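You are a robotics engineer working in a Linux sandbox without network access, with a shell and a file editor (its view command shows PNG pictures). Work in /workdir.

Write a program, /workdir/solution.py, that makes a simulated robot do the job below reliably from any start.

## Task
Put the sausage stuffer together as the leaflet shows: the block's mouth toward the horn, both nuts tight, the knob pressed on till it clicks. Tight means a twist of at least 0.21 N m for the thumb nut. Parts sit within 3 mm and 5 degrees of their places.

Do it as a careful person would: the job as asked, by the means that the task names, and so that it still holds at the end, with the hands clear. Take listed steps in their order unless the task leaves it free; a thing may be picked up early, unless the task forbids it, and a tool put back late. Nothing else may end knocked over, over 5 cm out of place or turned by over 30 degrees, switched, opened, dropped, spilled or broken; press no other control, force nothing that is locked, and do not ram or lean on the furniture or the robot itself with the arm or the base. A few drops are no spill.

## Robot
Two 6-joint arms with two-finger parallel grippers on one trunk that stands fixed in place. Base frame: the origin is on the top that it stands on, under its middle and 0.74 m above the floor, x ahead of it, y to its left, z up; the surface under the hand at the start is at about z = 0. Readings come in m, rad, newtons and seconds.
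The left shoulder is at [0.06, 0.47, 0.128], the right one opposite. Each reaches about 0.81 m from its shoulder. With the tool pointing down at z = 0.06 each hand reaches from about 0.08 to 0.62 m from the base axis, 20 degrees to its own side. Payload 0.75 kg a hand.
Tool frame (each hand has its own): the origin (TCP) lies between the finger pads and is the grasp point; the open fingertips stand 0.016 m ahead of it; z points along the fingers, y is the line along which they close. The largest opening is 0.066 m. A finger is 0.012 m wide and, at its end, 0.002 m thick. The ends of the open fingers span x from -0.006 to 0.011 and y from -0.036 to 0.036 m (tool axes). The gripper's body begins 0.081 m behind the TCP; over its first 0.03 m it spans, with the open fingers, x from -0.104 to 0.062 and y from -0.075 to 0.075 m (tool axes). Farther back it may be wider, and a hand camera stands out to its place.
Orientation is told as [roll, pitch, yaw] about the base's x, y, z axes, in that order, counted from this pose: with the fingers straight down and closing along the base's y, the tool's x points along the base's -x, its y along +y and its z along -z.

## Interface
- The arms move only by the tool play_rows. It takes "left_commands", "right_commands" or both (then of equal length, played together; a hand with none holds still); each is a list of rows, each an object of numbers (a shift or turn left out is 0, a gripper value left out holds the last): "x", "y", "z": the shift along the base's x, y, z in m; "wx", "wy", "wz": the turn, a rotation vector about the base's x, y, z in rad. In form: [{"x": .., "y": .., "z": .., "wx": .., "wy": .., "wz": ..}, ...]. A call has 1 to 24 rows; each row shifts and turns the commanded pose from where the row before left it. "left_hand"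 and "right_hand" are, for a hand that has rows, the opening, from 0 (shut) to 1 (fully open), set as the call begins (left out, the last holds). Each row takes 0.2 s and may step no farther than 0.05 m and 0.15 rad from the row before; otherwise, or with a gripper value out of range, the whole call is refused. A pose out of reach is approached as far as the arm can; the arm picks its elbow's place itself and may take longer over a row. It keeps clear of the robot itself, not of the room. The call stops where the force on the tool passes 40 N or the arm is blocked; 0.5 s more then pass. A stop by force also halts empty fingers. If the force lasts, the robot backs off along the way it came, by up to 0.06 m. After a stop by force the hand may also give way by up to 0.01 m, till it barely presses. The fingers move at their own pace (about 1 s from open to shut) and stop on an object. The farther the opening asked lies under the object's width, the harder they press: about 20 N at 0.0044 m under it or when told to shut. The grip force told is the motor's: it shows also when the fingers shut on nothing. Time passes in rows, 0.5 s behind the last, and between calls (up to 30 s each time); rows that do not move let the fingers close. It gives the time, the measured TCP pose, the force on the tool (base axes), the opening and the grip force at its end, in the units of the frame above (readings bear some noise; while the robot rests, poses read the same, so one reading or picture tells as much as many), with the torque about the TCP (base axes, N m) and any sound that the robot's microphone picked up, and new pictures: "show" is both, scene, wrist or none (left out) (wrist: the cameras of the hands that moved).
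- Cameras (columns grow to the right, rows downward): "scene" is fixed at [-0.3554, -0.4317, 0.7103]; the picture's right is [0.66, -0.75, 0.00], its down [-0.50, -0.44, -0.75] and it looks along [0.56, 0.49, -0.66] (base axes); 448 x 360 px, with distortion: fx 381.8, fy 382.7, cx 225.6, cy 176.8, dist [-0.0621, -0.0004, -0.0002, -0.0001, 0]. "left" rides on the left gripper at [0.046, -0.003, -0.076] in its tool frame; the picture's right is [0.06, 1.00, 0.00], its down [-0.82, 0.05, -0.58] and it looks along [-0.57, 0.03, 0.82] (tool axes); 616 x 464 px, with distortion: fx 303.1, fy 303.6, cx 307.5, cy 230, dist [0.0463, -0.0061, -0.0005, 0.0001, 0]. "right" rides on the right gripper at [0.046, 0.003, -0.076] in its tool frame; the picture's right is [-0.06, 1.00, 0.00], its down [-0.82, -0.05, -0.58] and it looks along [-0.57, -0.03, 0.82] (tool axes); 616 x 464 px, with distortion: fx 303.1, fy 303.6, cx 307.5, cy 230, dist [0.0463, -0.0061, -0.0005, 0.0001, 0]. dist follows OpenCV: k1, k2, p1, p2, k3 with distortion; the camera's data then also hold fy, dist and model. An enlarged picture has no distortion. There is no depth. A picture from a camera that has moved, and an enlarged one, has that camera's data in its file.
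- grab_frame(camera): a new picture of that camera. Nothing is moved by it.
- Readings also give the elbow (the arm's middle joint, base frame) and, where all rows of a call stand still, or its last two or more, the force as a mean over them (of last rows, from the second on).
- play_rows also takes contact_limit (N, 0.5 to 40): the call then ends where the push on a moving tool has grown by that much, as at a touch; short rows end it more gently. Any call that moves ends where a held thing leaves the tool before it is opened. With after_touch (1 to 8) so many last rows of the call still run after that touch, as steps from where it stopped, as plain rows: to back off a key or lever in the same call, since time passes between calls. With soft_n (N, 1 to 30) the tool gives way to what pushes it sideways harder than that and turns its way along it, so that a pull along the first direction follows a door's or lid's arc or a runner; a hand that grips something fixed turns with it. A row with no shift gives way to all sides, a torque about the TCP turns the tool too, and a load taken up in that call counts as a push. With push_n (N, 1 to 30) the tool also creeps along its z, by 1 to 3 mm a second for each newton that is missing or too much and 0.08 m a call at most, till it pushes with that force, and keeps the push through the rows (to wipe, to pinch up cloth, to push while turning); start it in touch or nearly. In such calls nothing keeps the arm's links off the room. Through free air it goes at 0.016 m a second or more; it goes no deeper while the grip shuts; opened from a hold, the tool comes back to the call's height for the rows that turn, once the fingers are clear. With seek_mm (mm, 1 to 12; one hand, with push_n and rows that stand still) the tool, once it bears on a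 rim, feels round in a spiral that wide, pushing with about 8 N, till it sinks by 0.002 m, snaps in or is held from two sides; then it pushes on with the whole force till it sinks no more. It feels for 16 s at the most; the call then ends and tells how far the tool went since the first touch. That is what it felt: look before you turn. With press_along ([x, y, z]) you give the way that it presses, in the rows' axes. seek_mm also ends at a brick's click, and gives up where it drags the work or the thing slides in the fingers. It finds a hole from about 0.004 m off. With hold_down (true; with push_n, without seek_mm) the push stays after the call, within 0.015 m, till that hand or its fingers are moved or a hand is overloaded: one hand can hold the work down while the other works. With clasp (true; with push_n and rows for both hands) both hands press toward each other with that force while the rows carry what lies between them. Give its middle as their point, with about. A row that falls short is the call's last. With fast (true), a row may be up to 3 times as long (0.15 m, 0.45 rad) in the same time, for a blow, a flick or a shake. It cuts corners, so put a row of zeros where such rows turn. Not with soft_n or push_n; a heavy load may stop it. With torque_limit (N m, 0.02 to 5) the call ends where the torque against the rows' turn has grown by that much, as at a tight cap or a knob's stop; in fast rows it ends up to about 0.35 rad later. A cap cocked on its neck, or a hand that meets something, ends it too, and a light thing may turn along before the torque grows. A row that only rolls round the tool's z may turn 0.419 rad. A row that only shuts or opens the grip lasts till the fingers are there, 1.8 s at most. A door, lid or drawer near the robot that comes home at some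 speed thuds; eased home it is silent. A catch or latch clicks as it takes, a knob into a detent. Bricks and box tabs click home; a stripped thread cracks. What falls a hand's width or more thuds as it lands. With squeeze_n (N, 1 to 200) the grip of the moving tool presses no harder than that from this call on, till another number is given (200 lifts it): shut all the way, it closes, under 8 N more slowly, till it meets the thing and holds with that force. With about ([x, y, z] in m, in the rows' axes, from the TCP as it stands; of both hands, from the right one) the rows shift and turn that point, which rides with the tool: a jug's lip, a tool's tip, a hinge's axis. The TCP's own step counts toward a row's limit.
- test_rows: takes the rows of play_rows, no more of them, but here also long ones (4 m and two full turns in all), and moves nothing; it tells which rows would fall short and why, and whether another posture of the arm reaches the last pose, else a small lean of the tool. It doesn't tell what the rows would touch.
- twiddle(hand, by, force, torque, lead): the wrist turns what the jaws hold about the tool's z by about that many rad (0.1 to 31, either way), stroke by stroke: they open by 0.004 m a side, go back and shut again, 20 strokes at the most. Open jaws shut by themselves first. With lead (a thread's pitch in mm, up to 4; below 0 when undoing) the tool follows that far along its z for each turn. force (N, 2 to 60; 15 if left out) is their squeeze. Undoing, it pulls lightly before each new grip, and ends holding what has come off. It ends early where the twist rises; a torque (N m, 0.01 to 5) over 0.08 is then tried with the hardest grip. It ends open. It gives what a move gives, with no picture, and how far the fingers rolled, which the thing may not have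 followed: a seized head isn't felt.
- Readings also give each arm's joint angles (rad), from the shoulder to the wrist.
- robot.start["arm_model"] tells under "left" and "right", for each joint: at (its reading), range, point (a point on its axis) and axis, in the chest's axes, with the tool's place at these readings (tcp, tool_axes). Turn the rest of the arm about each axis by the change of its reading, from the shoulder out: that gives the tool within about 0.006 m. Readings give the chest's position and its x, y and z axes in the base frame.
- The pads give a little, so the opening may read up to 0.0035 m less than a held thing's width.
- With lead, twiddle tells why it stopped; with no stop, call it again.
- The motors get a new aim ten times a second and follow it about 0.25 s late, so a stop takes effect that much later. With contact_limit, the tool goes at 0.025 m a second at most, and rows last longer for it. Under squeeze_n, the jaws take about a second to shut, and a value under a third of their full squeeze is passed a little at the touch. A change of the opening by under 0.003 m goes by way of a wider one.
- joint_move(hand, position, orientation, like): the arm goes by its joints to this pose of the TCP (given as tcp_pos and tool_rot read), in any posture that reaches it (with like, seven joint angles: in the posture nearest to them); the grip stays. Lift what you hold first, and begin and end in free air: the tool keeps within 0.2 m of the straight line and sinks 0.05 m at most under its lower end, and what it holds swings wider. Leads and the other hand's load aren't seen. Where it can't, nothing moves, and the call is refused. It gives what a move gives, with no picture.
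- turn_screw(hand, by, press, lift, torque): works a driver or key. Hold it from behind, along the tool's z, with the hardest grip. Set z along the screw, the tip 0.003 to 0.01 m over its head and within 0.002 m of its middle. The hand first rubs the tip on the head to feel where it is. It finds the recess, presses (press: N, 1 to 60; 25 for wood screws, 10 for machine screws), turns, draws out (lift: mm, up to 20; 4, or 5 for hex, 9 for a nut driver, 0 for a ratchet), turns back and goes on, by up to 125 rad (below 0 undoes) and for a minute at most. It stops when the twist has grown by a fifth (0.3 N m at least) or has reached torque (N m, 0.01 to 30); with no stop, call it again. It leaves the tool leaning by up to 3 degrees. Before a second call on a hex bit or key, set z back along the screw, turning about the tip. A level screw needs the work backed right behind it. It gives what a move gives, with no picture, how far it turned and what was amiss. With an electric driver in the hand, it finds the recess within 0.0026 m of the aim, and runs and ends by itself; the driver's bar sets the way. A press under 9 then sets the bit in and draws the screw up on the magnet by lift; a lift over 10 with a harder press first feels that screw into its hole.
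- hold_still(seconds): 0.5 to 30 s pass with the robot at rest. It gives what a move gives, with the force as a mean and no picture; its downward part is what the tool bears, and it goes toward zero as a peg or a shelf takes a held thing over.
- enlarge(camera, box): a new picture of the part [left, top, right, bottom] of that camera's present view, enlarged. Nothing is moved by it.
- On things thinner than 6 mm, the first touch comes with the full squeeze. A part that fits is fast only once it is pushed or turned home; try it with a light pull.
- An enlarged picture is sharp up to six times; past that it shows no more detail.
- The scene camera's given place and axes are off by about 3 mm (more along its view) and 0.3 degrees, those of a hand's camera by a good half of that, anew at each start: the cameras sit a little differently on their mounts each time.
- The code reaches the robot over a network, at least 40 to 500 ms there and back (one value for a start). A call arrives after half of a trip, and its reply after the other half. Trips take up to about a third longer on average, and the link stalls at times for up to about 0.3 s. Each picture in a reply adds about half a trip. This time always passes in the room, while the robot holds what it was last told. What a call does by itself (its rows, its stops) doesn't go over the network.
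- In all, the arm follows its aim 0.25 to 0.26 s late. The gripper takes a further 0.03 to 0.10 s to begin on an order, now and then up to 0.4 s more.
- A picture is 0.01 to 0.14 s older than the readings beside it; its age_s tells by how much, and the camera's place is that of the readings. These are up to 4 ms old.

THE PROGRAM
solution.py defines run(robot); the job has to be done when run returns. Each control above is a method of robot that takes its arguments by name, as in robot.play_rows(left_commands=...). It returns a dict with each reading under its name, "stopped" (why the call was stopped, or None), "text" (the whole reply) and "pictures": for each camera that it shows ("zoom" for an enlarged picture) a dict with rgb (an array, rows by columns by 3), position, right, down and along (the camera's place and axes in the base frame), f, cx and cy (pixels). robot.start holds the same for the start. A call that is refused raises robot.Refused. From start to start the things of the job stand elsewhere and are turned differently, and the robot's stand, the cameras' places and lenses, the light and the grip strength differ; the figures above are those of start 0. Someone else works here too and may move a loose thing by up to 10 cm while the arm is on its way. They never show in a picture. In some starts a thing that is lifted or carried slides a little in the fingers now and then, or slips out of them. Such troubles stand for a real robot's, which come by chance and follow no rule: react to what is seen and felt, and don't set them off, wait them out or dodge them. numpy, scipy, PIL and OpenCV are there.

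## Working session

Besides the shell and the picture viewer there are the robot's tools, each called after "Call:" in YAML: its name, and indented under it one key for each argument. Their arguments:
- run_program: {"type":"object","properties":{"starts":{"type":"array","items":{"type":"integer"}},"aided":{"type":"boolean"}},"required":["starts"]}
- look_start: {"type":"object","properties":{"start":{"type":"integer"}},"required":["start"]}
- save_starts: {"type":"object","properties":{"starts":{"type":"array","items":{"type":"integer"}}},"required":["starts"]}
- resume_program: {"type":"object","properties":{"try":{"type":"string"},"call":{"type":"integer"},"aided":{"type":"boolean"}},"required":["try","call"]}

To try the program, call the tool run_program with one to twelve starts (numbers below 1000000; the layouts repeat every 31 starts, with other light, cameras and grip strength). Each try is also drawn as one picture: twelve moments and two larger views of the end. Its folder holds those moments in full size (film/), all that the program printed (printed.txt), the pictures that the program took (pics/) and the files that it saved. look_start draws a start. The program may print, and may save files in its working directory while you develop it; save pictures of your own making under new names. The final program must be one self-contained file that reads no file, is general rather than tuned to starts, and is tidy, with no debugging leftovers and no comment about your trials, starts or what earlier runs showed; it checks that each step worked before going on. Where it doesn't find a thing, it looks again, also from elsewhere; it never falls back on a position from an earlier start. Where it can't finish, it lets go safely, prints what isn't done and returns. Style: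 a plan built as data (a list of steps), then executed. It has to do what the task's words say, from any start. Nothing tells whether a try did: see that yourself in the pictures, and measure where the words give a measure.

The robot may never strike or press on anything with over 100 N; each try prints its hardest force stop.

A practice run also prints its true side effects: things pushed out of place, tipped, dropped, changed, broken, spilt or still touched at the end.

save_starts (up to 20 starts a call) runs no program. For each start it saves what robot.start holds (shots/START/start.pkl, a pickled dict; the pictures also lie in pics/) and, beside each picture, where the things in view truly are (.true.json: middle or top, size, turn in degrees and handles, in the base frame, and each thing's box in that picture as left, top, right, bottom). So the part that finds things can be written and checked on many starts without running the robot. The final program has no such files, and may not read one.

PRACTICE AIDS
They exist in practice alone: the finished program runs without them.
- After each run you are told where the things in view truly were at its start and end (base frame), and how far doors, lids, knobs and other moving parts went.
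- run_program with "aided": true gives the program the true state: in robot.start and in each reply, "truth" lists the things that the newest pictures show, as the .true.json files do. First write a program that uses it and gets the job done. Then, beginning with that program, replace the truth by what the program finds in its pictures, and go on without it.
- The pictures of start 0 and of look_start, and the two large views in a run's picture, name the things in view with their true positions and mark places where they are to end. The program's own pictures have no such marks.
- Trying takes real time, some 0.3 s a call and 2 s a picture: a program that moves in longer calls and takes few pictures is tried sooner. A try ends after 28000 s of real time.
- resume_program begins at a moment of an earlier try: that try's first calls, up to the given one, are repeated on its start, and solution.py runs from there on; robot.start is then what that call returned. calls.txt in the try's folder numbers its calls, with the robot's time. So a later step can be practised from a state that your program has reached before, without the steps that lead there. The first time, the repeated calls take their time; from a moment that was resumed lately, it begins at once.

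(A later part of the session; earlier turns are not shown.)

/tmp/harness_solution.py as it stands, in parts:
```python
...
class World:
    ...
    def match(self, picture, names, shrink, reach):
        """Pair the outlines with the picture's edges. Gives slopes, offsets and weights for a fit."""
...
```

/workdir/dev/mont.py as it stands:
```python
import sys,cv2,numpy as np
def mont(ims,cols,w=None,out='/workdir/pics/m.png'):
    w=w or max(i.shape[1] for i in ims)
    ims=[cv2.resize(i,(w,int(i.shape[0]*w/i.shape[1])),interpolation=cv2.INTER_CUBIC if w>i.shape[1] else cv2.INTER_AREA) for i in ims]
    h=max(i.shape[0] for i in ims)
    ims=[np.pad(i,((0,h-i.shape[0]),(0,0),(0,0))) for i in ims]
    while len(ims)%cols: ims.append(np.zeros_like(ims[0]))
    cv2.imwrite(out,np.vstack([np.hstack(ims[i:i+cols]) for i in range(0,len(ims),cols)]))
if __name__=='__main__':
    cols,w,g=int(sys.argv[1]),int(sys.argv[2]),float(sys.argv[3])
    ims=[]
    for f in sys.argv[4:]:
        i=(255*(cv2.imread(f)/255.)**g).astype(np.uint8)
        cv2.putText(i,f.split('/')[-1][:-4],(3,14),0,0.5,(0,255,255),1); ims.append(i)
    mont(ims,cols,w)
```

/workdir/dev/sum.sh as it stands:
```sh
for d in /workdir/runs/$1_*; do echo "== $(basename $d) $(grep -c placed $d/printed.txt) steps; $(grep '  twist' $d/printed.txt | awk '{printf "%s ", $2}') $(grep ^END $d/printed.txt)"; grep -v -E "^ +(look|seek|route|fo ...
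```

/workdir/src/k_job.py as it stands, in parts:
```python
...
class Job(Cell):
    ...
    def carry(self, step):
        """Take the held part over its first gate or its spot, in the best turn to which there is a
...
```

Call:
run_program:
  starts: [405,508,448,434,444,496,538,442,540,471,511,415]

```text
start 405: the program ran to its end; ended at 1155 s after 561 calls; force stops 0; side effects: stuffer barrel is still touched; picture: runs/039_start405/film.png
truly, at the start (base frame, m): stuffer base middle [0.139, -0.002, 0.1], turned -85.0 degrees; outlet block middle [0.075, 0.215, 0.031], turned 0.0 degrees; stuffing horn middle [0.06, -0.219, 0.027], turned -2.0 degrees; stuffer barrel middle [0.202, 0.325, 0.06], turned -90.0 degrees; plunger middle [0.202, 0.215, 0.098], turned -90.0 degrees; barrel lid middle [0.08, 0.325, 0.023], turned -90.0 degrees; spacer sleeve middle [0.24, -0.158, 0.04], turned -92.0 degrees; spacer sleeve middle [0.237, -0.223, 0.04], turned -92.0 degrees; cross bar middle [0.115, -0.228, 0.024], turned -92.0 degrees; guide bush middle [0.234, -0.293, 0.021], turned -92.0 degrees; thumb nut middle [0.18, -0.156, 0.019], turned 88.0 degrees; thumb nut middle [0.177, -0.221, 0.019], turned 88.0 degrees; palm knob middle [0.171, -0.29, 0.031], turned 88.0 degrees; sausage stuffer leaflet middle [0.408, 0.006, 0.133], turned -94.0 degrees; blue dish cloth middle [0.331, -0.522, 0.019], its own corners [[0.221, -0.568, 0.006], [0.315, -0.485, 0.001], [0.454, -0.451, 0.001], [0.329, -0.577, 0.001]], 34% lying open; fittings board middle [0.151, -0.229, 0.014], turned -92.0 degrees
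truly, at the end (base frame, m): stuffer base middle [0.148, 0.006, 0.1], turned -86.0 degrees; outlet block middle [0.167, 0.007, 0.037], turned -86.0 degrees; stuffing horn middle [0.099, 0.003, 0.035], turned -86.0 degrees; stuffer barrel middle [0.054, -0.071, 0.041], turned -48.0 degrees; plunger middle [0.165, 0.006, 0.146], turned -102.0 degrees; barrel lid middle [0.165, 0.006, 0.091], turned -82.0 degrees; spacer sleeve middle [0.24, -0.159, 0.04], turned -92.0 degrees; spacer sleeve middle [0.237, -0.224, 0.04], turned -92.0 degrees; cross bar middle [0.116, -0.229, 0.024], turned -92.0 degrees; guide bush middle [0.234, -0.294, 0.021], turned -92.0 degrees; thumb nut middle [0.18, -0.157, 0.019], turned 88.0 degrees; thumb nut middle [0.177, -0.222, 0.019], turned 88.0 degrees; palm knob middle [0.171, -0.292, 0.031], turned 88.0 degrees; fittings board middle [0.152, -0.231, 0.014], turned -92.0 degrees; barrel board middle [0.14, 0.27, 0.005], turned -90.0 degrees; sausage stuffer leaflet middle [0.408, 0.006, 0.133], turned -94.0 degrees

start 508: the program ran to its end; ended at 1288 s after 744 calls; force stops 0; side effects: none; picture: runs/039_start508/film.png
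truly, at the start (base frame, m): stuffer base middle [0.16, 0.027, 0.1], turned -70.0 degrees; outlet block middle [0.075, 0.215, 0.031], turned 0.0 degrees; stuffing horn middle [0.073, -0.214, 0.027], turned -6.0 degrees; stuffer barrel middle [0.202, 0.325, 0.06], turned -90.0 degrees; plunger middle [0.202, 0.215, 0.098], turned -90.0 degrees; barrel lid middle [0.08, 0.325, 0.023], turned -90.0 degrees; spacer sleeve middle [0.256, -0.165, 0.04], turned -96.0 degrees; spacer sleeve middle [0.249, -0.229, 0.04], turned -96.0 degrees; cross bar middle [0.128, -0.226, 0.024], turned -96.0 degrees; guide bush middle [0.242, -0.299, 0.021], turned -96.0 degrees; thumb nut middle [0.196, -0.158, 0.019], turned 84.0 degrees; thumb nut middle [0.189, -0.223, 0.019], turned 84.0 degrees; palm knob middle [0.179, -0.292, 0.031], turned 84.0 degrees; sausage stuffer leaflet middle [0.411, 0.037, 0.133], turned -89.0 degrees; fittings board middle [0.163, -0.23, 0.014], turned -96.0 degrees; barrel board middle [0.14, 0.27, 0.005], turned -90.0 degrees
truly, at the end (base frame, m): stuffer base middle [0.16, 0.026, 0.1], turned -71.0 degrees; outlet block middle [0.177, 0.032, 0.037], turned -71.0 degrees; stuffing horn middle [0.115, 0.011, 0.035], turned -71.0 degrees; stuffer barrel middle [0.177, 0.031, 0.1], turned 1.0 degrees; plunger middle [0.177, 0.032, 0.146], turned -101.0 degrees; barrel lid middle [0.177, 0.032, 0.157], turned -85.0 degrees; spacer sleeve middle [0.157, 0.093, 0.14], turned 134.0 degrees; spacer sleeve middle [0.199, -0.029, 0.14], turned -77.0 degrees; cross bar middle [0.177, 0.033, 0.177], turned -71.0 degrees; guide bush middle [0.177, 0.032, 0.184], turned -27.0 degrees; thumb nut middle [0.157, 0.093, 0.192], turned 72.0 degrees; thumb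 nut middle [0.199, -0.028, 0.192], turned 62.0 degrees; palm knob middle [0.177, 0.032, 0.239], turned 104.0 degrees; sausage stuffer leaflet middle [0.411, 0.037, 0.133], turned -89.0 degrees; fittings board middle [0.162, -0.231, 0.014], turned -96.0 degrees; barrel board middle [0.14, 0.27, 0.005], turned -90.0 degrees

start 448: the program ran to its end; ended at 988 s after 695 calls; force stops 0; side effects: none; picture: runs/039_start448/film.png
truly, at the start (base frame, m): stuffer base middle [0.187, 0.014, 0.1], turned -98.0 degrees; outlet block middle [0.075, 0.215, 0.031], turned 0.0 degrees; stuffing horn middle [0.08, -0.228, 0.027], turned -1.0 degrees; stuffer barrel middle [0.202, 0.325, 0.06], turned -90.0 degrees; plunger middle [0.202, 0.215, 0.098], turned -90.0 degrees; barrel lid middle [0.08, 0.325, 0.023], turned -90.0 degrees; spacer sleeve middle [0.259, -0.163, 0.04], turned -91.0 degrees; spacer sleeve middle [0.257, -0.228, 0.04], turned -91.0 degrees; cross bar middle [0.136, -0.236, 0.024], turned -91.0 degrees; guide bush middle [0.256, -0.298, 0.021], turned -91.0 degrees; thumb nut middle [0.199, -0.162, 0.019], turned 89.0 degrees; thumb nut middle [0.197, -0.227, 0.019], turned 89.0 degrees; palm knob middle [0.193, -0.297, 0.031], turned 89.0 degrees; sausage stuffer leaflet middle [0.409, 0.031, 0.133], turned -89.0 degrees; fittings board middle [0.172, -0.236, 0.014], turned -91.0 degrees; barrel board middle [0.14, 0.27, 0.005], turned -90.0 degrees
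truly, at the end (base frame, m): stuffer base middle [0.187, 0.014, 0.1], turned -99.0 degrees; outlet block middle [0.206, 0.011, 0.037], turned -99.0 degrees; stuffing horn middle [0.139, 0.022, 0.035], turned -99.0 degrees; stuffer barrel middle [0.206, 0.011, 0.1], turned -113.0 degrees; plunger middle [0.207, 0.012, 0.146], turned -69.0 degrees; barrel lid middle [0.207, 0.011, 0.157], turned 171.0 degrees; spacer sleeve middle [0.215, 0.075, 0.14], turned -80.0 degrees; spacer sleeve middle [0.196, -0.052, 0.14], turned -70.0 degrees; cross bar middle [0.206, 0.012, 0.177], turned -99.0 degrees; guide bush middle [0.207, 0.011, 0.184], turned -54.0 degrees; thumb nut middle [0.215, 0.075, 0.192], turned 29.0 degrees; thumb nut middle [0.196, -0.052, 0.192], turned 2.0 degrees; palm knob middle [0.207, 0.012, 0.239], turned 110.0 degrees; sausage stuffer leaflet middle [0.409, 0.031, 0.133], turned -89.0 degrees; fittings board middle [0.172, -0.236, 0.014], turned -91.0 degrees; barrel board middle [0.14, 0.27, 0.005], turned -90.0 degrees

start 434: the program ran to its end; ended at 922 s after 669 calls; force stops 0; side effects: none; picture: runs/039_start434/film.png
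truly, at the start (base frame, m): stuffer base middle [0.195, 0.035, 0.1], turned -104.0 degrees; outlet block middle [0.075, 0.215, 0.031], turned 0.0 degrees; stuffing horn middle [0.071, -0.249, 0.027], turned 7.0 degrees; stuffer barrel middle [0.202, 0.325, 0.06], turned -90.0 degrees; plunger middle [0.202, 0.215, 0.098], turned -90.0 degrees; barrel lid middle [0.08, 0.325, 0.023], turned -90.0 degrees; spacer sleeve middle [0.238, -0.158, 0.04], turned -83.0 degrees; spacer sleeve middle [0.246, -0.223, 0.04], turned -83.0 degrees; cross bar middle [0.127, -0.248, 0.024], turned -83.0 degrees; guide bush middle [0.255, -0.292, 0.021], turned -83.0 degrees; thumb nut middle [0.178, -0.166, 0.019], turned 97.0 degrees; thumb nut middle [0.186, -0.23, 0.019], turned 97.0 degrees; palm knob middle [0.192, -0.3, 0.031], turned 97.0 degrees; sausage stuffer leaflet middle [0.414, 0.072, 0.133], turned -91.0 degrees; fittings board middle [0.163, -0.244, 0.014], turned -83.0 degrees; barrel board middle [0.14, 0.27, 0.005], turned -90.0 degrees
truly, at the end (base frame, m): stuffer base middle [0.195, 0.036, 0.1], turned -103.0 degrees; outlet block middle [0.213, 0.032, 0.037], turned -103.0 degrees; stuffing horn middle [0.149, 0.047, 0.035], turned -103.0 degrees; stuffer barrel middle [0.213, 0.031, 0.1], turned -101.0 degrees; plunger middle [0.213, 0.032, 0.146], turned -104.0 degrees; barrel lid middle [0.213, 0.032, 0.157], turned -73.0 degrees; spacer sleeve middle [0.228, 0.094, 0.14], turned -110.0 degrees; spacer sleeve middle [0.199, -0.031, 0.14], turned -65.0 degrees; cross bar middle [0.213, 0.032, 0.177], turned -103.0 degrees; guide bush middle [0.213, 0.032, 0.184], turned -59.0 degrees; thumb nut middle [0.228, 0.094, 0.192], turned -13.0 degrees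; thumb nut middle [0.199, -0.031, 0.192], turned 74.0 degrees; palm knob middle [0.213, 0.032, 0.239], turned 114.0 degrees; sausage stuffer leaflet middle [0.417, 0.072, 0.133], turned -91.0 degrees; fittings board middle [0.163, -0.244, 0.014], turned -83.0 degrees; barrel board middle [0.14, 0.27, 0.005], turned -90.0 degrees

start 444: the program ran to its end; ended at 944 s after 666 calls; force stops 0; side effects: none; picture: runs/039_start444/film.png
truly, at the start (base frame, m): stuffer base middle [0.191, 0.004, 0.1], turned -72.0 degrees; outlet block middle [0.075, 0.215, 0.031], turned 0.0 degrees; stuffing horn middle [0.063, -0.228, 0.027], turned 2.0 degrees; stuffer barrel middle [0.202, 0.325, 0.06], turned -90.0 degrees; plunger middle [0.202, 0.215, 0.098], turned -90.0 degrees; barrel lid middle [0.08, 0.325, 0.023], turned -90.0 degrees; spacer sleeve middle [0.238, -0.154, 0.04], turned -88.0 degrees; spacer sleeve middle [0.24, -0.219, 0.04], turned -88.0 degrees; cross bar middle [0.119, -0.233, 0.024], turned -88.0 degrees; guide bush middle [0.242, -0.289, 0.021], turned -88.0 degrees; thumb nut middle [0.178, -0.156, 0.019], turned 92.0 degrees; thumb nut middle [0.18, -0.221, 0.019], turned 92.0 degrees; palm knob middle [0.179, -0.291, 0.031], turned 92.0 degrees; sausage stuffer leaflet middle [0.409, 0.002, 0.133], turned -88.0 degrees; fittings board middle [0.155, -0.232, 0.014], turned -88.0 degrees; blue dish cloth middle [0.331, -0.522, 0.019], its own corners [[0.221, -0.568, 0.006], [0.315, -0.485, 0.001], [0.454, -0.451, 0.001], [0.329, -0.577, 0.001]], 34% lying open
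truly, at the end (base frame, m): stuffer base middle [0.191, 0.004, 0.1], turned -72.0 degrees; outlet block middle [0.208, 0.009, 0.037], turned -72.0 degrees; stuffing horn middle [0.145, -0.011, 0.035], turned -72.0 degrees; stuffer barrel middle [0.209, 0.008, 0.1], turned -101.0 degrees; plunger middle [0.209, 0.008, 0.146], turned -102.0 degrees; barrel lid middle [0.208, 0.008, 0.157], turned 48.0 degrees; spacer sleeve middle [0.189, 0.07, 0.14], turned -175.0 degrees; spacer sleeve middle [0.228, -0.051, 0.14], turned -69.0 degrees; cross bar middle [0.208, 0.009, 0.177], turned -72.0 degrees; guide bush middle [0.208, 0.008, 0.184], turned -27.0 degrees; thumb nut middle [0.228, -0.052, 0.192], turned 42.0 degrees; thumb nut middle [0.189, 0.07, 0.192], turned 15.0 degrees; palm knob middle [0.209, 0.008, 0.239], turned 110.0 degrees; sausage stuffer leaflet middle [0.409, 0.002, 0.133], turned -88.0 degrees; fittings board middle [0.155, -0.232, 0.014], turned -88.0 degrees; barrel board middle [0.14, 0.27, 0.005], turned -90.0 degrees

start 496: the program ran to its end; ended at 1060 s after 711 calls; force stops 0; side effects: none; picture: runs/039_start496/film.png
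truly, at the start (base frame, m): stuffer base middle [0.195, 0.035, 0.1], turned -104.0 degrees; outlet block middle [0.075, 0.215, 0.031], turned 0.0 degrees; stuffing horn middle [0.071, -0.249, 0.027], turned 7.0 degrees; stuffer barrel middle [0.202, 0.325, 0.06], turned -90.0 degrees; plunger middle [0.202, 0.215, 0.098], turned -90.0 degrees; barrel lid middle [0.08, 0.325, 0.023], turned -90.0 degrees; spacer sleeve middle [0.238, -0.158, 0.04], turned -83.0 degrees; spacer sleeve middle [0.246, -0.223, 0.04], turned -83.0 degrees; cross bar middle [0.127, -0.248, 0.024], turned -83.0 degrees; guide bush middle [0.255, -0.292, 0.021], turned -83.0 degrees; thumb nut middle [0.178, -0.166, 0.019], turned 97.0 degrees; thumb nut middle [0.187, -0.23, 0.019], turned 97.0 degrees; palm knob middle [0.192, -0.3, 0.031], turned 97.0 degrees; sausage stuffer leaflet middle [0.414, 0.072, 0.133], turned -91.0 degrees; fittings board middle [0.163, -0.243, 0.014], turned -83.0 degrees; blue dish cloth middle [0.331, -0.522, 0.019], its own corners [[0.221, -0.568, 0.006], [0.315, -0.485, 0.001], [0.454, -0.451, 0.001], [0.329, -0.576, 0.001]], 34% lying open
truly, at the end (base frame, m): stuffer base middle [0.2, 0.036, 0.1], turned -106.0 degrees; outlet block middle [0.218, 0.031, 0.037], turned -106.0 degrees; stuffing horn middle [0.153, 0.05, 0.035], turned -106.0 degrees; stuffer barrel middle [0.218, 0.03, 0.1], turned -102.0 degrees; plunger middle [0.219, 0.031, 0.146], turned -106.0 degrees; barrel lid middle [0.219, 0.03, 0.157], turned -76.0 degrees; spacer sleeve middle [0.236, 0.093, 0.14], turned -107.0 degrees; spacer sleeve middle [0.2, -0.03, 0.14], turned -62.0 degrees; cross bar middle [0.218, 0.031, 0.177], turned -107.0 degrees; guide bush middle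 [0.219, 0.03, 0.184], turned -60.0 degrees; thumb nut middle [0.236, 0.092, 0.192], turned 44.0 degrees; thumb nut middle [0.199, -0.031, 0.192], turned 72.0 degrees; palm knob middle [0.219, 0.031, 0.239], turned 111.0 degrees; sausage stuffer leaflet middle [0.414, 0.072, 0.133], turned -91.0 degrees; barrel board middle [0.14, 0.27, 0.005], turned -90.0 degrees; fittings board middle [0.163, -0.243, 0.014], turned -83.0 degrees

start 538: the program ran to its end; ended at 1075 s after 687 calls; force stops 0; side effects: none; picture: runs/039_start538/film.png
truly, at the start (base frame, m): stuffer base middle [0.203, 0.007, 0.1], turned -83.0 degrees; outlet block middle [0.075, 0.215, 0.031], turned 0.0 degrees; stuffing horn middle [0.054, -0.226, 0.027], turned -2.0 degrees; stuffer barrel middle [0.202, 0.325, 0.06], turned -90.0 degrees; plunger middle [0.202, 0.215, 0.098], turned -90.0 degrees; barrel lid middle [0.08, 0.325, 0.023], turned -90.0 degrees; spacer sleeve middle [0.234, -0.165, 0.04], turned -92.0 degrees; spacer sleeve middle [0.231, -0.229, 0.04], turned -92.0 degrees; cross bar middle [0.11, -0.234, 0.024], turned -92.0 degrees; guide bush middle [0.228, -0.299, 0.021], turned -92.0 degrees; thumb nut middle [0.174, -0.162, 0.019], turned 88.0 degrees; thumb nut middle [0.171, -0.227, 0.019], turned 88.0 degrees; palm knob middle [0.165, -0.297, 0.031], turned 88.0 degrees; sausage stuffer leaflet middle [0.414, 0.039, 0.133], turned -90.0 degrees; fittings board middle [0.146, -0.236, 0.014], turned -92.0 degrees; barrel board middle [0.14, 0.27, 0.005], turned -90.0 degrees
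truly, at the end (base frame, m): stuffer base middle [0.203, 0.007, 0.1], turned -83.0 degrees; outlet block middle [0.221, 0.009, 0.037], turned -84.0 degrees; stuffing horn middle [0.155, 0.002, 0.035], turned -83.0 degrees; stuffer barrel middle [0.221, 0.009, 0.1], turned -129.0 degrees; plunger middle [0.221, 0.01, 0.146], turned -98.0 degrees; barrel lid middle [0.221, 0.01, 0.157], turned 53.0 degrees; spacer sleeve middle [0.214, 0.073, 0.14], turned 125.0 degrees; spacer sleeve middle [0.228, -0.055, 0.14], turned -85.0 degrees; cross bar middle [0.222, 0.01, 0.177], turned -84.0 degrees; guide bush middle [0.221, 0.009, 0.184], turned -30.0 degrees; thumb nut middle [0.228, -0.054, 0.192], turned 56.0 degrees; thumb nut middle [0.214, 0.073, 0.192], turned 13.0 degrees; palm knob middle [0.221, 0.01, 0.239], turned 95.0 degrees; sausage stuffer leaflet middle [0.414, 0.039, 0.133], turned -90.0 degrees; fittings board middle [0.146, -0.236, 0.014], turned -92.0 degrees; barrel board middle [0.14, 0.27, 0.005], turned -90.0 degrees

start 442: the program ran to its end; ended at 1174 s after 661 calls; force stops 0; side effects: none; picture: runs/039_start442/film.png
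truly, at the start (base frame, m): stuffer base middle [0.162, 0.017, 0.1], turned -97.0 degrees; outlet block middle [0.075, 0.215, 0.031], turned 0.0 degrees; stuffing horn middle [0.057, -0.231, 0.027], turned -1.0 degrees; stuffer barrel middle [0.202, 0.325, 0.06], turned -90.0 degrees; plunger middle [0.202, 0.215, 0.098], turned -90.0 degrees; barrel lid middle [0.08, 0.325, 0.023], turned -90.0 degrees; spacer sleeve middle [0.236, -0.165, 0.04], turned -91.0 degrees; spacer sleeve middle [0.234, -0.23, 0.04], turned -91.0 degrees; cross bar middle [0.113, -0.238, 0.024], turned -91.0 degrees; guide bush middle [0.233, -0.3, 0.021], turned -91.0 degrees; thumb nut middle [0.176, -0.164, 0.019], turned 89.0 degrees; thumb nut middle [0.174, -0.229, 0.019], turned 89.0 degrees; palm knob middle [0.17, -0.299, 0.031], turned 89.0 degrees; sausage stuffer leaflet middle [0.4, 0.126, 0.133], turned -93.0 degrees; fittings board middle [0.149, -0.239, 0.014], turned -91.0 degrees; barrel board middle [0.14, 0.27, 0.005], turned -90.0 degrees
truly, at the end (base frame, m): stuffer base middle [0.162, 0.017, 0.1], turned -97.0 degrees; outlet block middle [0.18, 0.014, 0.037], turned -97.0 degrees; stuffing horn middle [0.114, 0.023, 0.035], turned -97.0 degrees; stuffer barrel middle [0.18, 0.014, 0.1], turned -111.0 degrees; plunger middle [0.18, 0.014, 0.146], turned -112.0 degrees; barrel lid middle [0.18, 0.014, 0.157], turned -82.0 degrees; spacer sleeve middle [0.189, 0.078, 0.14], turned 130.0 degrees; spacer sleeve middle [0.172, -0.049, 0.14], turned -67.0 degrees; cross bar middle [0.18, 0.014, 0.177], turned -97.0 degrees; guide bush middle [0.18, 0.014, 0.184], turned -39.0 degrees; thumb nut middle [0.188, 0.078, 0.192], turned 15.0 degrees; thumb nut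 middle [0.172, -0.049, 0.192], turned 75.0 degrees; palm knob middle [0.18, 0.014, 0.239], turned 111.0 degrees; fittings board middle [0.149, -0.239, 0.014], turned -91.0 degrees; barrel board middle [0.14, 0.27, 0.005], turned -90.0 degrees; sausage stuffer leaflet middle [0.4, 0.126, 0.133], turned -93.0 degrees

start 540: the program ran to its end; ended at 1343 s after 685 calls; force stops 0; side effects: none; picture: runs/039_start540/film.png
truly, at the start (base frame, m): stuffer base middle [0.195, 0.0, 0.1], turned -99.0 degrees; outlet block middle [0.076, 0.203, 0.031], turned 0.0 degrees; stuffing horn middle [0.05, -0.215, 0.027], turned -6.0 degrees; stuffer barrel middle [0.203, 0.313, 0.06], turned -90.0 degrees; plunger middle [0.203, 0.203, 0.098], turned -90.0 degrees; barrel lid middle [0.081, 0.313, 0.023], turned -90.0 degrees; spacer sleeve middle [0.233, -0.165, 0.04], turned -96.0 degrees; spacer sleeve middle [0.226, -0.23, 0.04], turned -96.0 degrees; cross bar middle [0.105, -0.228, 0.024], turned -96.0 degrees; guide bush middle [0.219, -0.3, 0.021], turned -96.0 degrees; thumb nut middle [0.173, -0.159, 0.019], turned 84.0 degrees; thumb nut middle [0.167, -0.224, 0.019], turned 84.0 degrees; palm knob middle [0.156, -0.293, 0.031], turned 84.0 degrees; red napkin middle [0.351, 0.559, 0.013], its own corners [[0.419, 0.543, 0.001], [0.426, 0.624, 0.011], [0.25, 0.539, 0.001], [0.358, 0.46, 0.002]], 35% lying open; blue dish cloth middle [0.331, -0.522, 0.019], its own corners [[0.221, -0.568, 0.006], [0.315, -0.485, 0.001], [0.454, -0.451, 0.001], [0.329, -0.577, 0.001]], 34% lying open; fittings board middle [0.141, -0.231, 0.014], turned -96.0 degrees
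truly, at the end (base frame, m): stuffer base middle [0.195, 0.0, 0.1], turned -99.0 degrees; outlet block middle [0.214, -0.003, 0.037], turned -99.0 degrees; stuffing horn middle [0.148, 0.009, 0.035], turned -99.0 degrees; stuffer barrel middle [0.215, -0.003, 0.1], turned -114.0 degrees; plunger middle [0.215, -0.003, 0.146], turned -100.0 degrees; barrel lid middle [0.215, -0.003, 0.157], turned -69.0 degrees; spacer sleeve middle [0.224, 0.061, 0.14], turned -64.0 degrees; spacer sleeve middle [0.203, -0.066, 0.14], turned -58.0 degrees; cross bar middle [0.214, -0.002, 0.177], turned -99.0 degrees; guide bush middle [0.215, -0.003, 0.184], turned -55.0 degrees; thumb nut middle [0.224, 0.06, 0.192], turned -38.0 degrees; thumb nut middle [0.203, -0.066, 0.192], turned 7.0 degrees; palm knob middle [0.215, -0.003, 0.239], turned 95.0 degrees; sausage stuffer leaflet middle [0.421, 0.029, 0.133], turned -87.0 degrees; fittings board middle [0.141, -0.232, 0.014], turned -96.0 degrees; barrel board middle [0.141, 0.258, 0.005], turned -90.0 degrees

start 471: the program ran to its end; ended at 1020 s after 664 calls; force stops 0; side effects: none; picture: runs/039_start471/film.png
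truly, at the start (base frame, m): stuffer base middle [0.196, 0.044, 0.1], turned -81.0 degrees; outlet block middle [0.075, 0.215, 0.031], turned 0.0 degrees; stuffing horn middle [0.064, -0.233, 0.027], turned 4.0 degrees; stuffer barrel middle [0.202, 0.325, 0.06], turned -90.0 degrees; plunger middle [0.202, 0.215, 0.098], turned -90.0 degrees; barrel lid middle [0.08, 0.325, 0.023], turned -90.0 degrees; spacer sleeve middle [0.236, -0.152, 0.04], turned -86.0 degrees; spacer sleeve middle [0.24, -0.217, 0.04], turned -86.0 degrees; cross bar middle [0.12, -0.235, 0.024], turned -86.0 degrees; guide bush middle [0.245, -0.287, 0.021], turned -86.0 degrees; thumb nut middle [0.176, -0.156, 0.019], turned 94.0 degrees; thumb nut middle [0.18, -0.221, 0.019], turned 94.0 degrees; palm knob middle [0.182, -0.291, 0.031], turned 94.0 degrees; sausage stuffer leaflet middle [0.413, 0.033, 0.133], turned -92.0 degrees; fittings board middle [0.156, -0.233, 0.014], turned -86.0 degrees; barrel board middle [0.14, 0.27, 0.005], turned -90.0 degrees
truly, at the end (base frame, m): stuffer base middle [0.197, 0.043, 0.1], turned -81.0 degrees; outlet block middle [0.215, 0.046, 0.037], turned -81.0 degrees; stuffing horn middle [0.15, 0.037, 0.035], turned -82.0 degrees; stuffer barrel middle [0.216, 0.046, 0.1], turned -129.0 degrees; plunger middle [0.217, 0.047, 0.146], turned -96.0 degrees; barrel lid middle [0.217, 0.047, 0.157], turned -81.0 degrees; spacer sleeve middle [0.206, 0.109, 0.14], turned 8.0 degrees; spacer sleeve middle [0.225, -0.017, 0.14], turned -77.0 degrees; cross bar middle [0.216, 0.047, 0.177], turned -81.0 degrees; guide bush middle [0.217, 0.047, 0.184], turned -18.0 degrees; thumb nut middle [0.225, -0.017, 0.192], turned 49.0 degrees; thumb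 nut middle [0.206, 0.109, 0.192], turned -42.0 degrees; palm knob middle [0.217, 0.047, 0.239], turned 102.0 degrees; sausage stuffer leaflet middle [0.413, 0.033, 0.133], turned -92.0 degrees; barrel board middle [0.14, 0.27, 0.005], turned -90.0 degrees; fittings board middle [0.156, -0.233, 0.014], turned -86.0 degrees

start 511: the program ran to its end; ended at 1073 s after 708 calls; force stops 0; side effects: none; picture: runs/039_start511/film.png
truly, at the start (base frame, m): stuffer base middle [0.179, 0.018, 0.1], turned -126.0 degrees; outlet block middle [0.075, 0.215, 0.031], turned 0.0 degrees; stuffing horn middle [0.048, -0.223, 0.027], turned 0.0 degrees; stuffer barrel middle [0.202, 0.325, 0.06], turned -90.0 degrees; plunger middle [0.202, 0.215, 0.098], turned -90.0 degrees; barrel lid middle [0.08, 0.325, 0.023], turned -90.0 degrees; spacer sleeve middle [0.225, -0.155, 0.04], turned -90.0 degrees; spacer sleeve middle [0.225, -0.22, 0.04], turned -90.0 degrees; cross bar middle [0.104, -0.23, 0.024], turned -90.0 degrees; guide bush middle [0.225, -0.29, 0.021], turned -90.0 degrees; thumb nut middle [0.165, -0.155, 0.019], turned 90.0 degrees; thumb nut middle [0.165, -0.22, 0.019], turned 90.0 degrees; palm knob middle [0.162, -0.29, 0.031], turned 90.0 degrees; sausage stuffer leaflet middle [0.421, 0.057, 0.133], turned -89.0 degrees; blue dish cloth middle [0.331, -0.522, 0.019], its own corners [[0.221, -0.568, 0.006], [0.315, -0.485, 0.001], [0.454, -0.451, 0.001], [0.329, -0.577, 0.001]], 34% lying open; fittings board middle [0.14, -0.23, 0.014], turned -90.0 degrees
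truly, at the end (base frame, m): stuffer base middle [0.181, 0.021, 0.1], turned -123.0 degrees; outlet block middle [0.196, 0.012, 0.037], turned -122.0 degrees; stuffing horn middle [0.141, 0.048, 0.035], turned -123.0 degrees; stuffer barrel middle [0.196, 0.012, 0.1], turned -106.0 degrees; plunger middle [0.196, 0.012, 0.146], turned -108.0 degrees; barrel lid middle [0.196, 0.012, 0.157], turned 177.0 degrees; spacer sleeve middle [0.231, 0.065, 0.14], turned 89.0 degrees; spacer sleeve middle [0.161, -0.043, 0.14], turned -62.0 degrees; cross bar middle [0.197, 0.012, 0.177], turned -123.0 degrees; guide bush middle [0.196, 0.012, 0.184], turned -64.0 degrees; thumb nut middle [0.161, -0.042, 0.192], turned 21.0 degrees; thumb nut middle [0.231, 0.065, 0.192], turned 33.0 degrees; palm knob middle [0.196, 0.012, 0.239], turned 102.0 degrees; fittings board middle [0.139, -0.23, 0.014], turned -90.0 degrees; sausage stuffer leaflet middle [0.421, 0.057, 0.133], turned -89.0 degrees; barrel board middle [0.14, 0.27, 0.005], turned -90.0 degrees

start 415: the program ran to its end; ended at 1129 s after 660 calls; force stops 0; side effects: none; picture: runs/039_start415/film.png
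truly, at the start (base frame, m): stuffer base middle [0.16, 0.027, 0.1], turned -70.0 degrees; outlet block middle [0.075, 0.215, 0.031], turned 0.0 degrees; stuffing horn middle [0.073, -0.214, 0.027], turned -6.0 degrees; stuffer barrel middle [0.202, 0.325, 0.06], turned -90.0 degrees; plunger middle [0.202, 0.215, 0.098], turned -90.0 degrees; barrel lid middle [0.08, 0.325, 0.023], turned -90.0 degrees; spacer sleeve middle [0.256, -0.165, 0.04], turned -96.0 degrees; spacer sleeve middle [0.249, -0.229, 0.04], turned -96.0 degrees; cross bar middle [0.128, -0.226, 0.024], turned -96.0 degrees; guide bush middle [0.242, -0.299, 0.021], turned -96.0 degrees; thumb nut middle [0.196, -0.158, 0.019], turned 84.0 degrees; thumb nut middle [0.189, -0.223, 0.019], turned 84.0 degrees; palm knob middle [0.179, -0.292, 0.031], turned 84.0 degrees; sausage stuffer leaflet middle [0.411, 0.037, 0.133], turned -89.0 degrees; fittings board middle [0.163, -0.23, 0.014], turned -96.0 degrees; barrel board middle [0.14, 0.27, 0.005], turned -90.0 degrees
truly, at the end (base frame, m): stuffer base middle [0.16, 0.027, 0.1], turned -70.0 degrees; outlet block middle [0.177, 0.034, 0.037], turned -70.0 degrees; stuffing horn middle [0.115, 0.012, 0.035], turned -70.0 degrees; stuffer barrel middle [0.177, 0.034, 0.1], turned -133.0 degrees; plunger middle [0.176, 0.034, 0.146], turned -99.0 degrees; barrel lid middle [0.177, 0.034, 0.157], turned -84.0 degrees; spacer sleeve middle [0.156, 0.094, 0.14], turned -145.0 degrees; spacer sleeve middle [0.199, -0.026, 0.14], turned -76.0 degrees; cross bar middle [0.177, 0.035, 0.177], turned -70.0 degrees; guide bush middle [0.177, 0.034, 0.184], turned -24.0 degrees; thumb nut middle [0.155, 0.094, 0.192], turned 82.0 degrees;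 thumb nut middle [0.199, -0.026, 0.192], turned 65.0 degrees; palm knob middle [0.176, 0.034, 0.239], turned 105.0 degrees; sausage stuffer leaflet middle [0.411, 0.037, 0.133], turned -89.0 degrees; barrel board middle [0.14, 0.27, 0.005], turned -90.0 degrees; fittings board middle [0.163, -0.23, 0.014], turned -96.0 degrees
```

```bash
cd /workdir; R=$(ls -d runs/* | tail -1 | cut -c6-8); bash dev/sum.sh $R 170 10
```

```text
== 039_start405 5 steps;  END t 1155.0 cpu 363
fit lid: the lid is not in its place
fit lid: not to be seen: lid
fit lid: not to be seen: lid
fit lid: not to be seen: lid
fit lid: not to be seen: lid
fit lid: not to be seen: lid
FAILED 561 Trouble('gave up')
== 039_start415 15 steps; 0.39 0.41  END t 1124.0 cpu 258
== 039_start434 15 steps; 0.43 0.38  END t 920.5 cpu 257
== 039_start442 15 steps; 0.38 0.41  END t 1169.0 cpu 248
== 039_start444 15 steps; 0.37 0.38  END t 941.6 cpu 246
== 039_start448 15 steps; 0.45 0.39  END t 985.5 cpu 266
      ! 148 play_rows ['stopped in row 7 (left hand): the held thing left the tool; the commanded pose is now the measured one'] 
fit plunger: the plunger has slipped out of the fingers
    identify True plunger [0.0 -0.0 1.0 199.9 216.3 11.1]
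== 039_start471 15 steps; 0.38 0.39  END t 1016.5 cpu 234
== 039_start496 15 steps; 0.38 0.33  END t 1057.0 cpu 252
== 039_start508 15 steps; 0.38 0.41  END t 1283.4 cpu 277
      ! 135 play_rows ['stopped in row 8 (left hand): the held thing left the tool; the commanded pose is now the measured one'] 
fit barrel: the barrel has slipped out of the fingers
    identify True barrel [-0.4 -0.9 0.2 213.3 430.4 35.8]
== 039_start511 15 steps; 0.43 0.39  END t 1070.3 cpu 275
== 039_start538 15 steps; 0.39 0.37  END t 1071.2 cpu 239
== 039_start540 15 steps; 0.43 0.39  END t 1337.3 cpu 250
```

```bash
cd /workdir && sed -n '/STEP 3/,/STEP 5/p' runs/039_start405/printed.txt | grep -v "nudge" | cut -c1-210
```

```text
STEP 3 fit barrel
    look 135 s base 70/61 block 63/10 barrel 33/21 horn 47/12
    route right 58 gap 17.1 to [233.9 -143.2 270.6] cpu 0.5
      follow 136 err [-0.4 0.1 -0.1 0.0 0.0 -0.2] w 66.0
    look 137 r base 85/220 block 97/37 horn 41/31
    grasp tilt 0 [18.3 31.7 87.0] open 24 goal 0  left tries 0 cpu 1
    route left 42 gap 22.0 to [222.9 356.0 147.7] cpu 0.0
      follow 138 err [-1.1 1.1 -0.2 -0.1 -0.1 0.3] w 23.8
    seek barrel 0.88 [-0.1 -0.5 -0.0 -0.1 0.0 -0.0]
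    look 140 l 
      follow 141 err [0.5 -0.7 0.4 0.1 0.1 0.2] w 23.8
    seek barrel 0.83 [-0.4 -0.3 -0.2 -0.1 0.1 -0.0]
    look 142 l 
      grip 143 0 3.2 29.0
      follow 144 err [-0.1 0.3 -1.9 0.1 0.1 -0.1] w 3.2
    seek barrel 0.8 [0.4 0.0 -0.1 -0.1 0.2 0.0]
    look 145 l barrel 79/299
    look 146 s base 81/345 block 88/58 barrel 76/28 horn 73/59
    route left 68 gap 13.8 to [204.0 16.8 166.9] cpu 5.7
      follow 147 err [-1.6 -0.8 1.1 0.0 0.0 0.2] w 3.2
    seek barrel 0.84 [1.0 -0.4 -0.3 -0.3 -0.6 0.0]
    look 150 lrs base 83/51,85/325,85/358 block 94/19,91/23,98/36 barrel 78/300,73/212,70/229 horn 38/9,77/67,85/88
      push  154 z 148.8 err [0.5 -0.1 -0.2] F [3.9 -10.8 2.0] w 3.2
    lowered, left -0.3
      push  155 z 147.1 err [0.7 -0.3 4.4] F [2.5 -7.1 10.2] w 3.2
      push  156 z 147.0 err [1.0 -0.5 4.3] F [3.9 -8.8 11.1] w 3.2
      push  157 z 146.9 err [1.9 -0.6 7.3] F [4.3 -9.9 14.8] w 3.2
    lowered, left 4.2
      grip 159 15 15.2 0.1
      follow 160 err [0.1 0.1 2.9 -0.4 -0.1 -0.3] w 15.2
    seek barrel 0.85 [-2.6 1.5 0.1 0.3 0.3 -0.0]
    look 163 lrs base 91/44,81/304,82/348 block 99/24,-,91/23 barrel 85/307,76/376,68/306 horn 54/18,74/69,99/34
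  placed barrel [0.0 -0.1 49.5]
CHECKPOINT 4 call 163 t 282.9 cpu 107
STEP 4 fit plunger
    look 164 s base 74/83 block 46/4 barrel 61/51 horn 53/11
    grasp tilt -5 [0.0 0.0 120.0] open 38 goal 0  left tries 0 cpu 4
    route left 28 gap 13.0 to [202.3 217.8 179.8] cpu 1.8
      follow 165 err [-2.2 -1.7 1.6 -0.1 -0.0 -0.1] w 38.2
    seek plunger 0.93 [0.0 -0.8 0.0 -0.0 0.0 -0.0]
    look 167 l base 99/1
      follow 168 err [0.0 -1.9 0.5 0.3 0.1 0.1] w 38.2
    seek plunger 0.92 [-0.0 -0.3 0.0 -0.0 -0.0 -0.0]
    look 169 l 
      grip 173 0 11.0 28.7
      follow 174 err [-1.2 1.2 -2.6 0.4 0.3 -0.1] w 11.0
    seek plunger 0.63 [0.4 1.4 1.6 0.4 0.1 -0.0]
    look 175 l plunger 53/227
    look 176 s base 81/309 block 31/15 barrel 71/191 plunger 33/143 horn 83/44
    route left 43 gap 13.6 to [168.6 6.2 290.4] cpu 2.2
      follow 177 err [-1.1 -1.2 -1.3 0.3 -0.0 0.1] w 11.0
    seek plunger 0.48 [0.2 -0.2 -9.4 0.1 0.6 0.0]
    look 180 lrs base 81/42,92/145,78/237 barrel 14/52,23/193,38/161 plunger 52/202,50/339,57/273[0.6 -0.1 -0.6 -0.3 -0.7 -0.0] horn 43/20,-,-
      push  183 z 282.1 err [0.2 0.3 -0.1] F [5.9 -25.5 11.2] w 11.0
    lowered, left -0.1
      push  184 z 272.0 err [0.1 -0.2 -1.1] F [5.2 -24.5 9.2] w 11.0
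      push  185 z 263.2 err [0.2 -0.1 0.2] F [5.0 -23.5 8.6] w 11.0
      push  186 z 254.2 err [0.1 -0.0 -0.0] F [5.6 -23.5 7.7] w 11.0
      push  187 z 245.8 err [0.1 -0.1 0.6] F [4.4 -22.0 6.2] w 11.0
      push  188 z 236.7 err [0.1 -0.1 -0.1] F [4.1 -22.1 5.8] w 11.0
      push  189 z 228.4 err [-0.3 0.9 0.7] F [4.5 -20.2 5.2] w 11.0
      push  190 z 219.6 err [-0.5 1.2 0.2] F [0.9 -4.8 3.3] w 11.0
      push  191 z 211.6 err [-0.0 -0.2 1.0] F [0.6 -2.5 4.0] w 11.0
      push  192 z 208.2 err [-0.2 -0.0 5.6] F [3.5 -16.9 8.1] w 11.0
      push  193 z 208.1 err [0.1 -1.9 8.9] F [1.9 -10.5 17.9] w 11.2
    lowered, left 15.9
    seek plunger 0.75 [-0.8 3.4 -3.5 1.4 0.3 -0.0]
    look 196 lrs base 88/28,96/163,79/247 barrel 22/202,13/298,10/237 plunger 62/104,98/88,88/52 horn 53/23,-,-
      push  197 z 208.5 err [-1.3 -0.7 9.1] F [2.2 -13.6 11.1] w 11.0
      push  198 z 208.6 err [-1.3 -1.6 12.1] F [0.2 -0.5 15.3] w 11.0
    lowered, left 12.8
    seek plunger 0.77 [-0.6 3.1 -1.9 1.2 0.3 -0.0]
    look 201 lrs base 93/27,95/173,79/252 barrel 21/202,14/304,10/240 plunger 66/101,98/88,86/51 horn 23/14,-,-
      push  202 z 208.5 err [1.7 -0.2 9.2] F [3.4 -13.4 12.1] w 11.0
      push  203 z 208.3 err [2.1 -1.8 11.9] F [1.3 -6.6 17.8] w 11.2
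    lowered, left 10.4
    seek plunger 0.78 [-0.7 2.9 -0.7 1.1 0.3 -0.0]
    look 206 lrs base 94/26,96/187,79/258 barrel 17/187,13/308,11/243 plunger 69/99,99/88,77/50 horn 9/8,-,-
      push  207 z 208.6 err [-0.2 -1.1 9.4] F [2.9 -16.7 8.6] w 11.0
      push  208 z 208.4 err [0.4 -1.9 11.8] F [2.6 -9.1 18.6] w 11.0
    lowered, left 9.5
    seek plunger 0.84 [-0.4 2.1 -3.9 0.9 0.2 -0.0]
    look 211 lrs base 92/25,96/188,79/258 barrel 23/191,14/308,10/243 plunger 91/95,98/89,88/50[-0.3 1.0 -0.6 0.5 0.3 -0.0] horn 11/6,-,-
      push  212 z 208.5 err [0.6 -0.5 5.1] F [0.1 1.3 7.4] w 11.0
      push  213 z 208.3 err [0.6 -1.4 7.8] F [2.0 -6.8 14.4] w 11.0
      push  214 z 208.5 err [0.9 -2.4 11.2] F [2.6 -9.0 17.4] w 11.0
      push  215 z 208.4 err [1.2 -3.3 13.9] F [1.0 -4.4 17.3] w 11.0
    lowered, left 5.1
      grip 217 24 24.0 0.0
      follow 218 err [0.7 0.1 0.6 0.1 0.1 0.1] w 24.0
    seek plunger 0.66 [-1.5 2.1 0.3 0.1 0.1 -0.0]
    look 221 lrs base 88/31,93/217,80/270 barrel 23/176,13/320,11/236 plunger 72/105,99/120,36/123[0.4 0.3 0.5 -0.2 -0.5 0.0] horn -,90/2,-
    seek plunger 0.84 [-2.1 4.9 0.1 1.7 0.7 -0.0]
    look 224 lrs base 84/31,95/216,80/270 barrel 20/172,14/319,13/249 plunger 93/112,99/123,84/90[-0.1 0.7 0.0 0.3 0.0 -0.0]
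  placed plunger [1.7 -1.0 58.4]
CHECKPOINT 5 call 224 t 358.1 cpu 136
STEP 5 fit lid
```

```bash
cd /workdir && rm -f pics/m.png; R=runs/039_start405; python3 dev/mont.py 3 520 .8 $R/ov0169l.jpg $R/ov0175l.jpg $R/ov0176s.jpg $R/ov0180l.jpg $R/ov0180r.jpg $R/ov0180s.jpg;  sed -n '/STEP 4/,/look 176/p' $R/printed.txt | grep nudge | cut -c1-150
```

```text
      nudge 170 z 139.9 err [1.0 -0.2 -0.2] F [4.5 -9.4 0.2] w 38.2
      nudge 171 z 139.9 err [1.2 0.0 -0.2] F [3.1 -5.3 -0.5] w 38.2
      nudge 172 z 140.0 err [1.0 0.0 -0.1] F [1.7 -2.7 -1.2] w 38.2
```

View /workdir/pics/m.png

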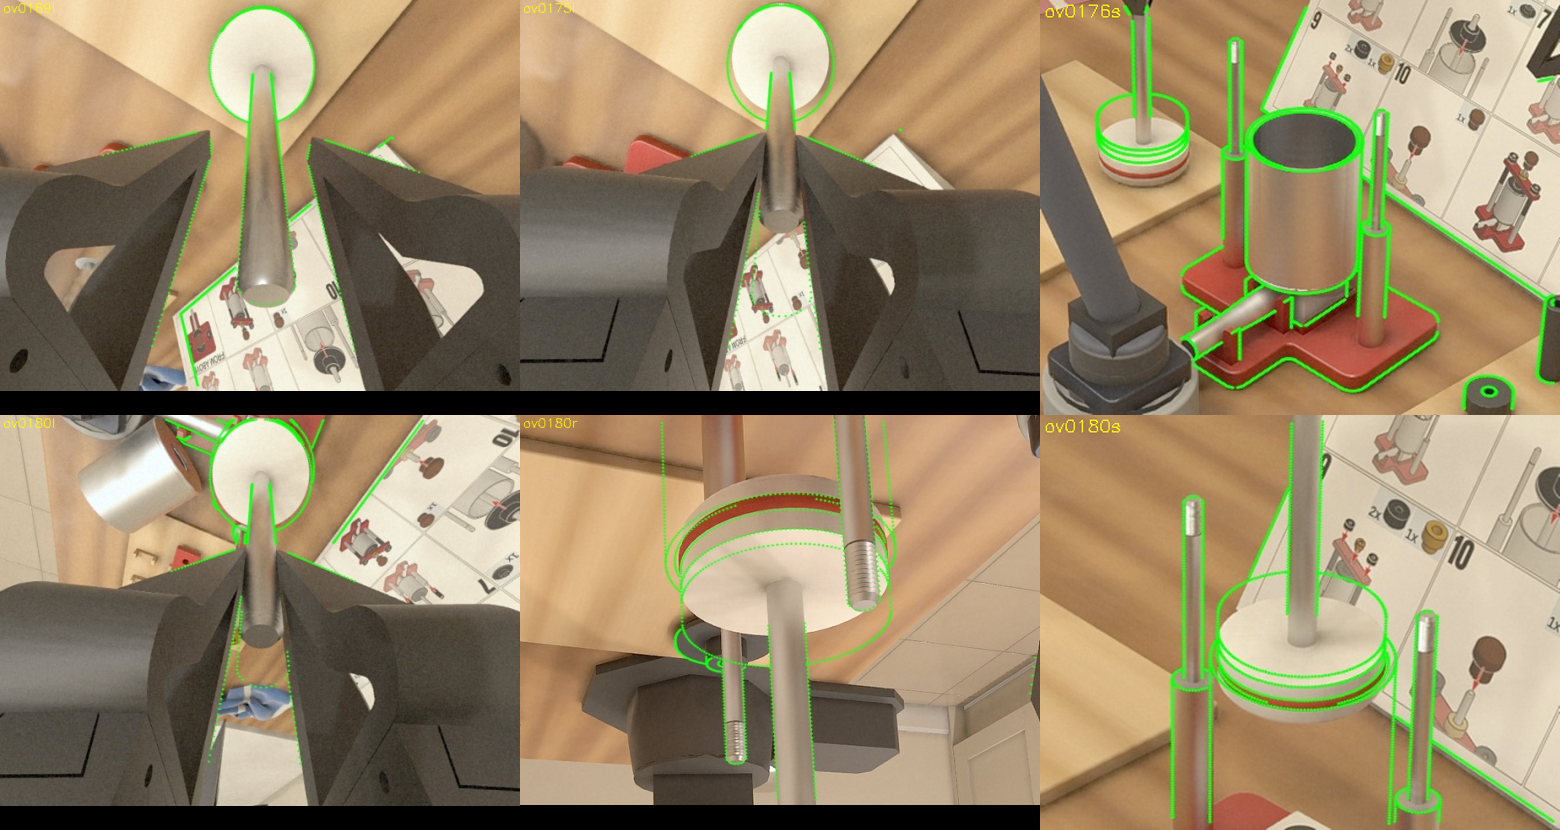

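```bash
cd /workdir && cat > dev/sl.py <<'E'
import re,glob,sys,collections,numpy as np
lift=collections.defaultdict(list); carry=collections.defaultdict(list); low=collections.defaultdict(list); big=[]
for f in sorted(sum((glob.glob(f'/workdir/runs/{r}_*/printed.txt') for r in sys.argv[1:]),[])):
    run=f.split('/')[-2].replace('_start','/'); state=None; placed=[]; name=None
    for l in open(f):
        if l.startswith('STEP'): name=l.split(None,3)[3].strip(); act=l.split()[2]; state=None
        if l.startswith('  placed'): placed.append(name)
        if re.match(r' +grip \d+ 0 ',l) and act in('fit','press'): state='lift'
        m=re.match(r' +seek (.*) (-?[\d.]+) \[(.*)\]',l)
        if m and m[1]==name: sk=float(m[2]),np.array(m[3].split(),float)
        if l.startswith('    look'):
            F={k.strip():[tuple(map(int,x.split('/'))) for x in v.split(',') if x!='-'] for k,v in re.findall(r'([a-z]{3,}(?: \d)?) ((?:\d+/\d+|-)(?:,(?:\d+/\d+|-))*)',l.split(None,3)[3] if len(l.split())>3 else '')}
            three=len(l.split()[2])==3
            if state=='lift' and name in F:
                lift[name.split()[0]].append((F[name][0][0],F[name][0][1],sk[0],run)); state='carry'
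                if abs(sk[1][:3]).max()>3 or abs(sk[1][3:]).max()>7: big.append((run,name,'lift',sk[1].round().astype(int).tolist()))
            elif state=='carry' and three and name in F:
                carry[name.split()[0]].append((int(np.average([a for a,b in F[name]],weights=[min(b,60)+1e-3 for a,b in F[name]])),run)); state=None
                if abs(sk[1][:3]).max()>3 or abs(sk[1][3:]).max()>7: big.append((run,name,'carry',sk[1].round().astype(int).tolist()))
            if three:
                for k in placed:
                    if k!=name and k in F and sum(b for a,b in F[k])>100: low[k.split()[0]].append((int(np.average([a for a,b in F[k]],weights=[b+1e-3 for a,b in F[k]])),sum(b for a,b in F[k]),run))
for k in lift:
    v=sorted(lift[k]); print(k,'LIFT med',v[len(v)//2][:3],'low',v[:3],'CARRY med',sorted(carry[k])[len(carry[k])//2][0],sorted(carry[k])[:2])
for k in low: print(k,[x for x in sorted(low[k]) if x[2]!='039/405'][:2])
for b in big: print(*b)
E
python3 dev/sl.py 026 027 034 039 | sed "s/'//g"
```

```text
block LIFT med (85, 119, 0.69) low [(73, 116, 0.62, 026/33), (74, 117, 0.64, 027/390), (75, 119, 0.65, 026/43)] CARRY med 92 [(69, 026/37), (76, 039/444)]
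horn LIFT med (71, 94, 0.84) low [(58, 94, 0.74, 027/292), (65, 94, 0.82, 039/540), (66, 91, 0.83, 027/62)] CARRY med 87 [(17, 034/498), (69, 039/511)]
barrel LIFT med (79, 286, 0.85) low [(35, 274, 0.42, 026/38), (74, 284, 0.83, 026/36), (75, 273, 0.83, 027/227)] CARRY med 72 [(5, 039/508), (18, 027/96)]
plunger LIFT med (91, 199, 0.9) low [(53, 227, 0.63, 039/405), (86, 230, 0.93, 027/195), (86, 230, 0.93, 027/96)] CARRY med 83 [(15, 039/448), (53, 039/405)]
lid LIFT med (88, 197, 0.84) low [(52, 166, 0.57, 027/96), (77, 192, 0.71, 026/37), (83, 195, 0.8, 034/163)] CARRY med 71 [(66, 027/324), (66, 034/163)]
sleeve LIFT med (94, 80, 1.0) low [(52, 44, 0.6, 039/538), (54, 47, 0.6, 027/356), (55, 48, 0.47, 039/508)] CARRY med 83 [(67, 039/471), (68, 026/37)]
bar LIFT med (98, 178, 0.96) low [(93, 173, 0.95, 034/539), (94, 170, 0.94, 039/415), (94, 193, 0.92, 026/33)] CARRY med 94 [(89, 026/33), (91, 026/38)]
bush LIFT med (82, 110, 0.9) low [(69, 140, 0.73, 026/38), (71, 136, 0.83, 026/38), (74, 112, 0.85, 026/37)] CARRY med 73 [(33, 026/38), (66, 027/356)]
nut LIFT med (97, 70, 1.0) low [(85, 73, 0.82, 026/33), (89, 70, 0.92, 027/227), (89, 71, 0.87, 027/62)] CARRY med 79 [(56, 039/540), (65, 026/47)]
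knob LIFT med (89, 106, 0.9) low [(71, 107, 0.68, 039/540), (76, 113, 0.87, 027/195), (80, 111, 0.88, 039/511)] CARRY med 84 [(79, 034/437), (80, 026/36)]
block [(63, 109, 039/444), (67, 124, 027/356)]
horn [(57, 175, 039/508), (59, 103, 027/227)]
barrel [(48, 127, 039/540), (50, 142, 039/540)]
plunger [(39, 123, 039/434), (61, 115, 039/434)]
lid [(51, 120, 039/434), (56, 136, 039/415)]
bar [(44, 266, 039/511), (61, 290, 039/511)]
bush [(48, 164, 026/33), (51, 150, 034/498)]
nut [(65, 129, 026/33), (65, 129, 026/33)]
knob [(75, 172, 026/43), (76, 168, 034/437)]
sleeve [(87, 103, 034/498), (89, 120, 034/539)]
base [(68, 273, 039/511), (74, 178, 039/511)]
026/38 barrel lift [-10, -5, -4, -3, 4, 0]
026/38 barrel carry [4, 0, -10, 0, 0, 0]
026/38 bush carry [-3, 1, -7, -1, 1, 0]
027/195 plunger carry [0, 0, -6, 0, 0, 0]
027/390 sleeve 2 carry [-3, -3, -1, -3, 2, 0]
027/96 lid lift [1, -2, 1, -8, -3, 0]
027/96 lid carry [-1, 1, -6, 8, 2, 0]
039/405 plunger carry [0, 0, -9, 0, 1, 0]
039/540 knob lift [-1, 0, -5, 0, 2, 0]
```

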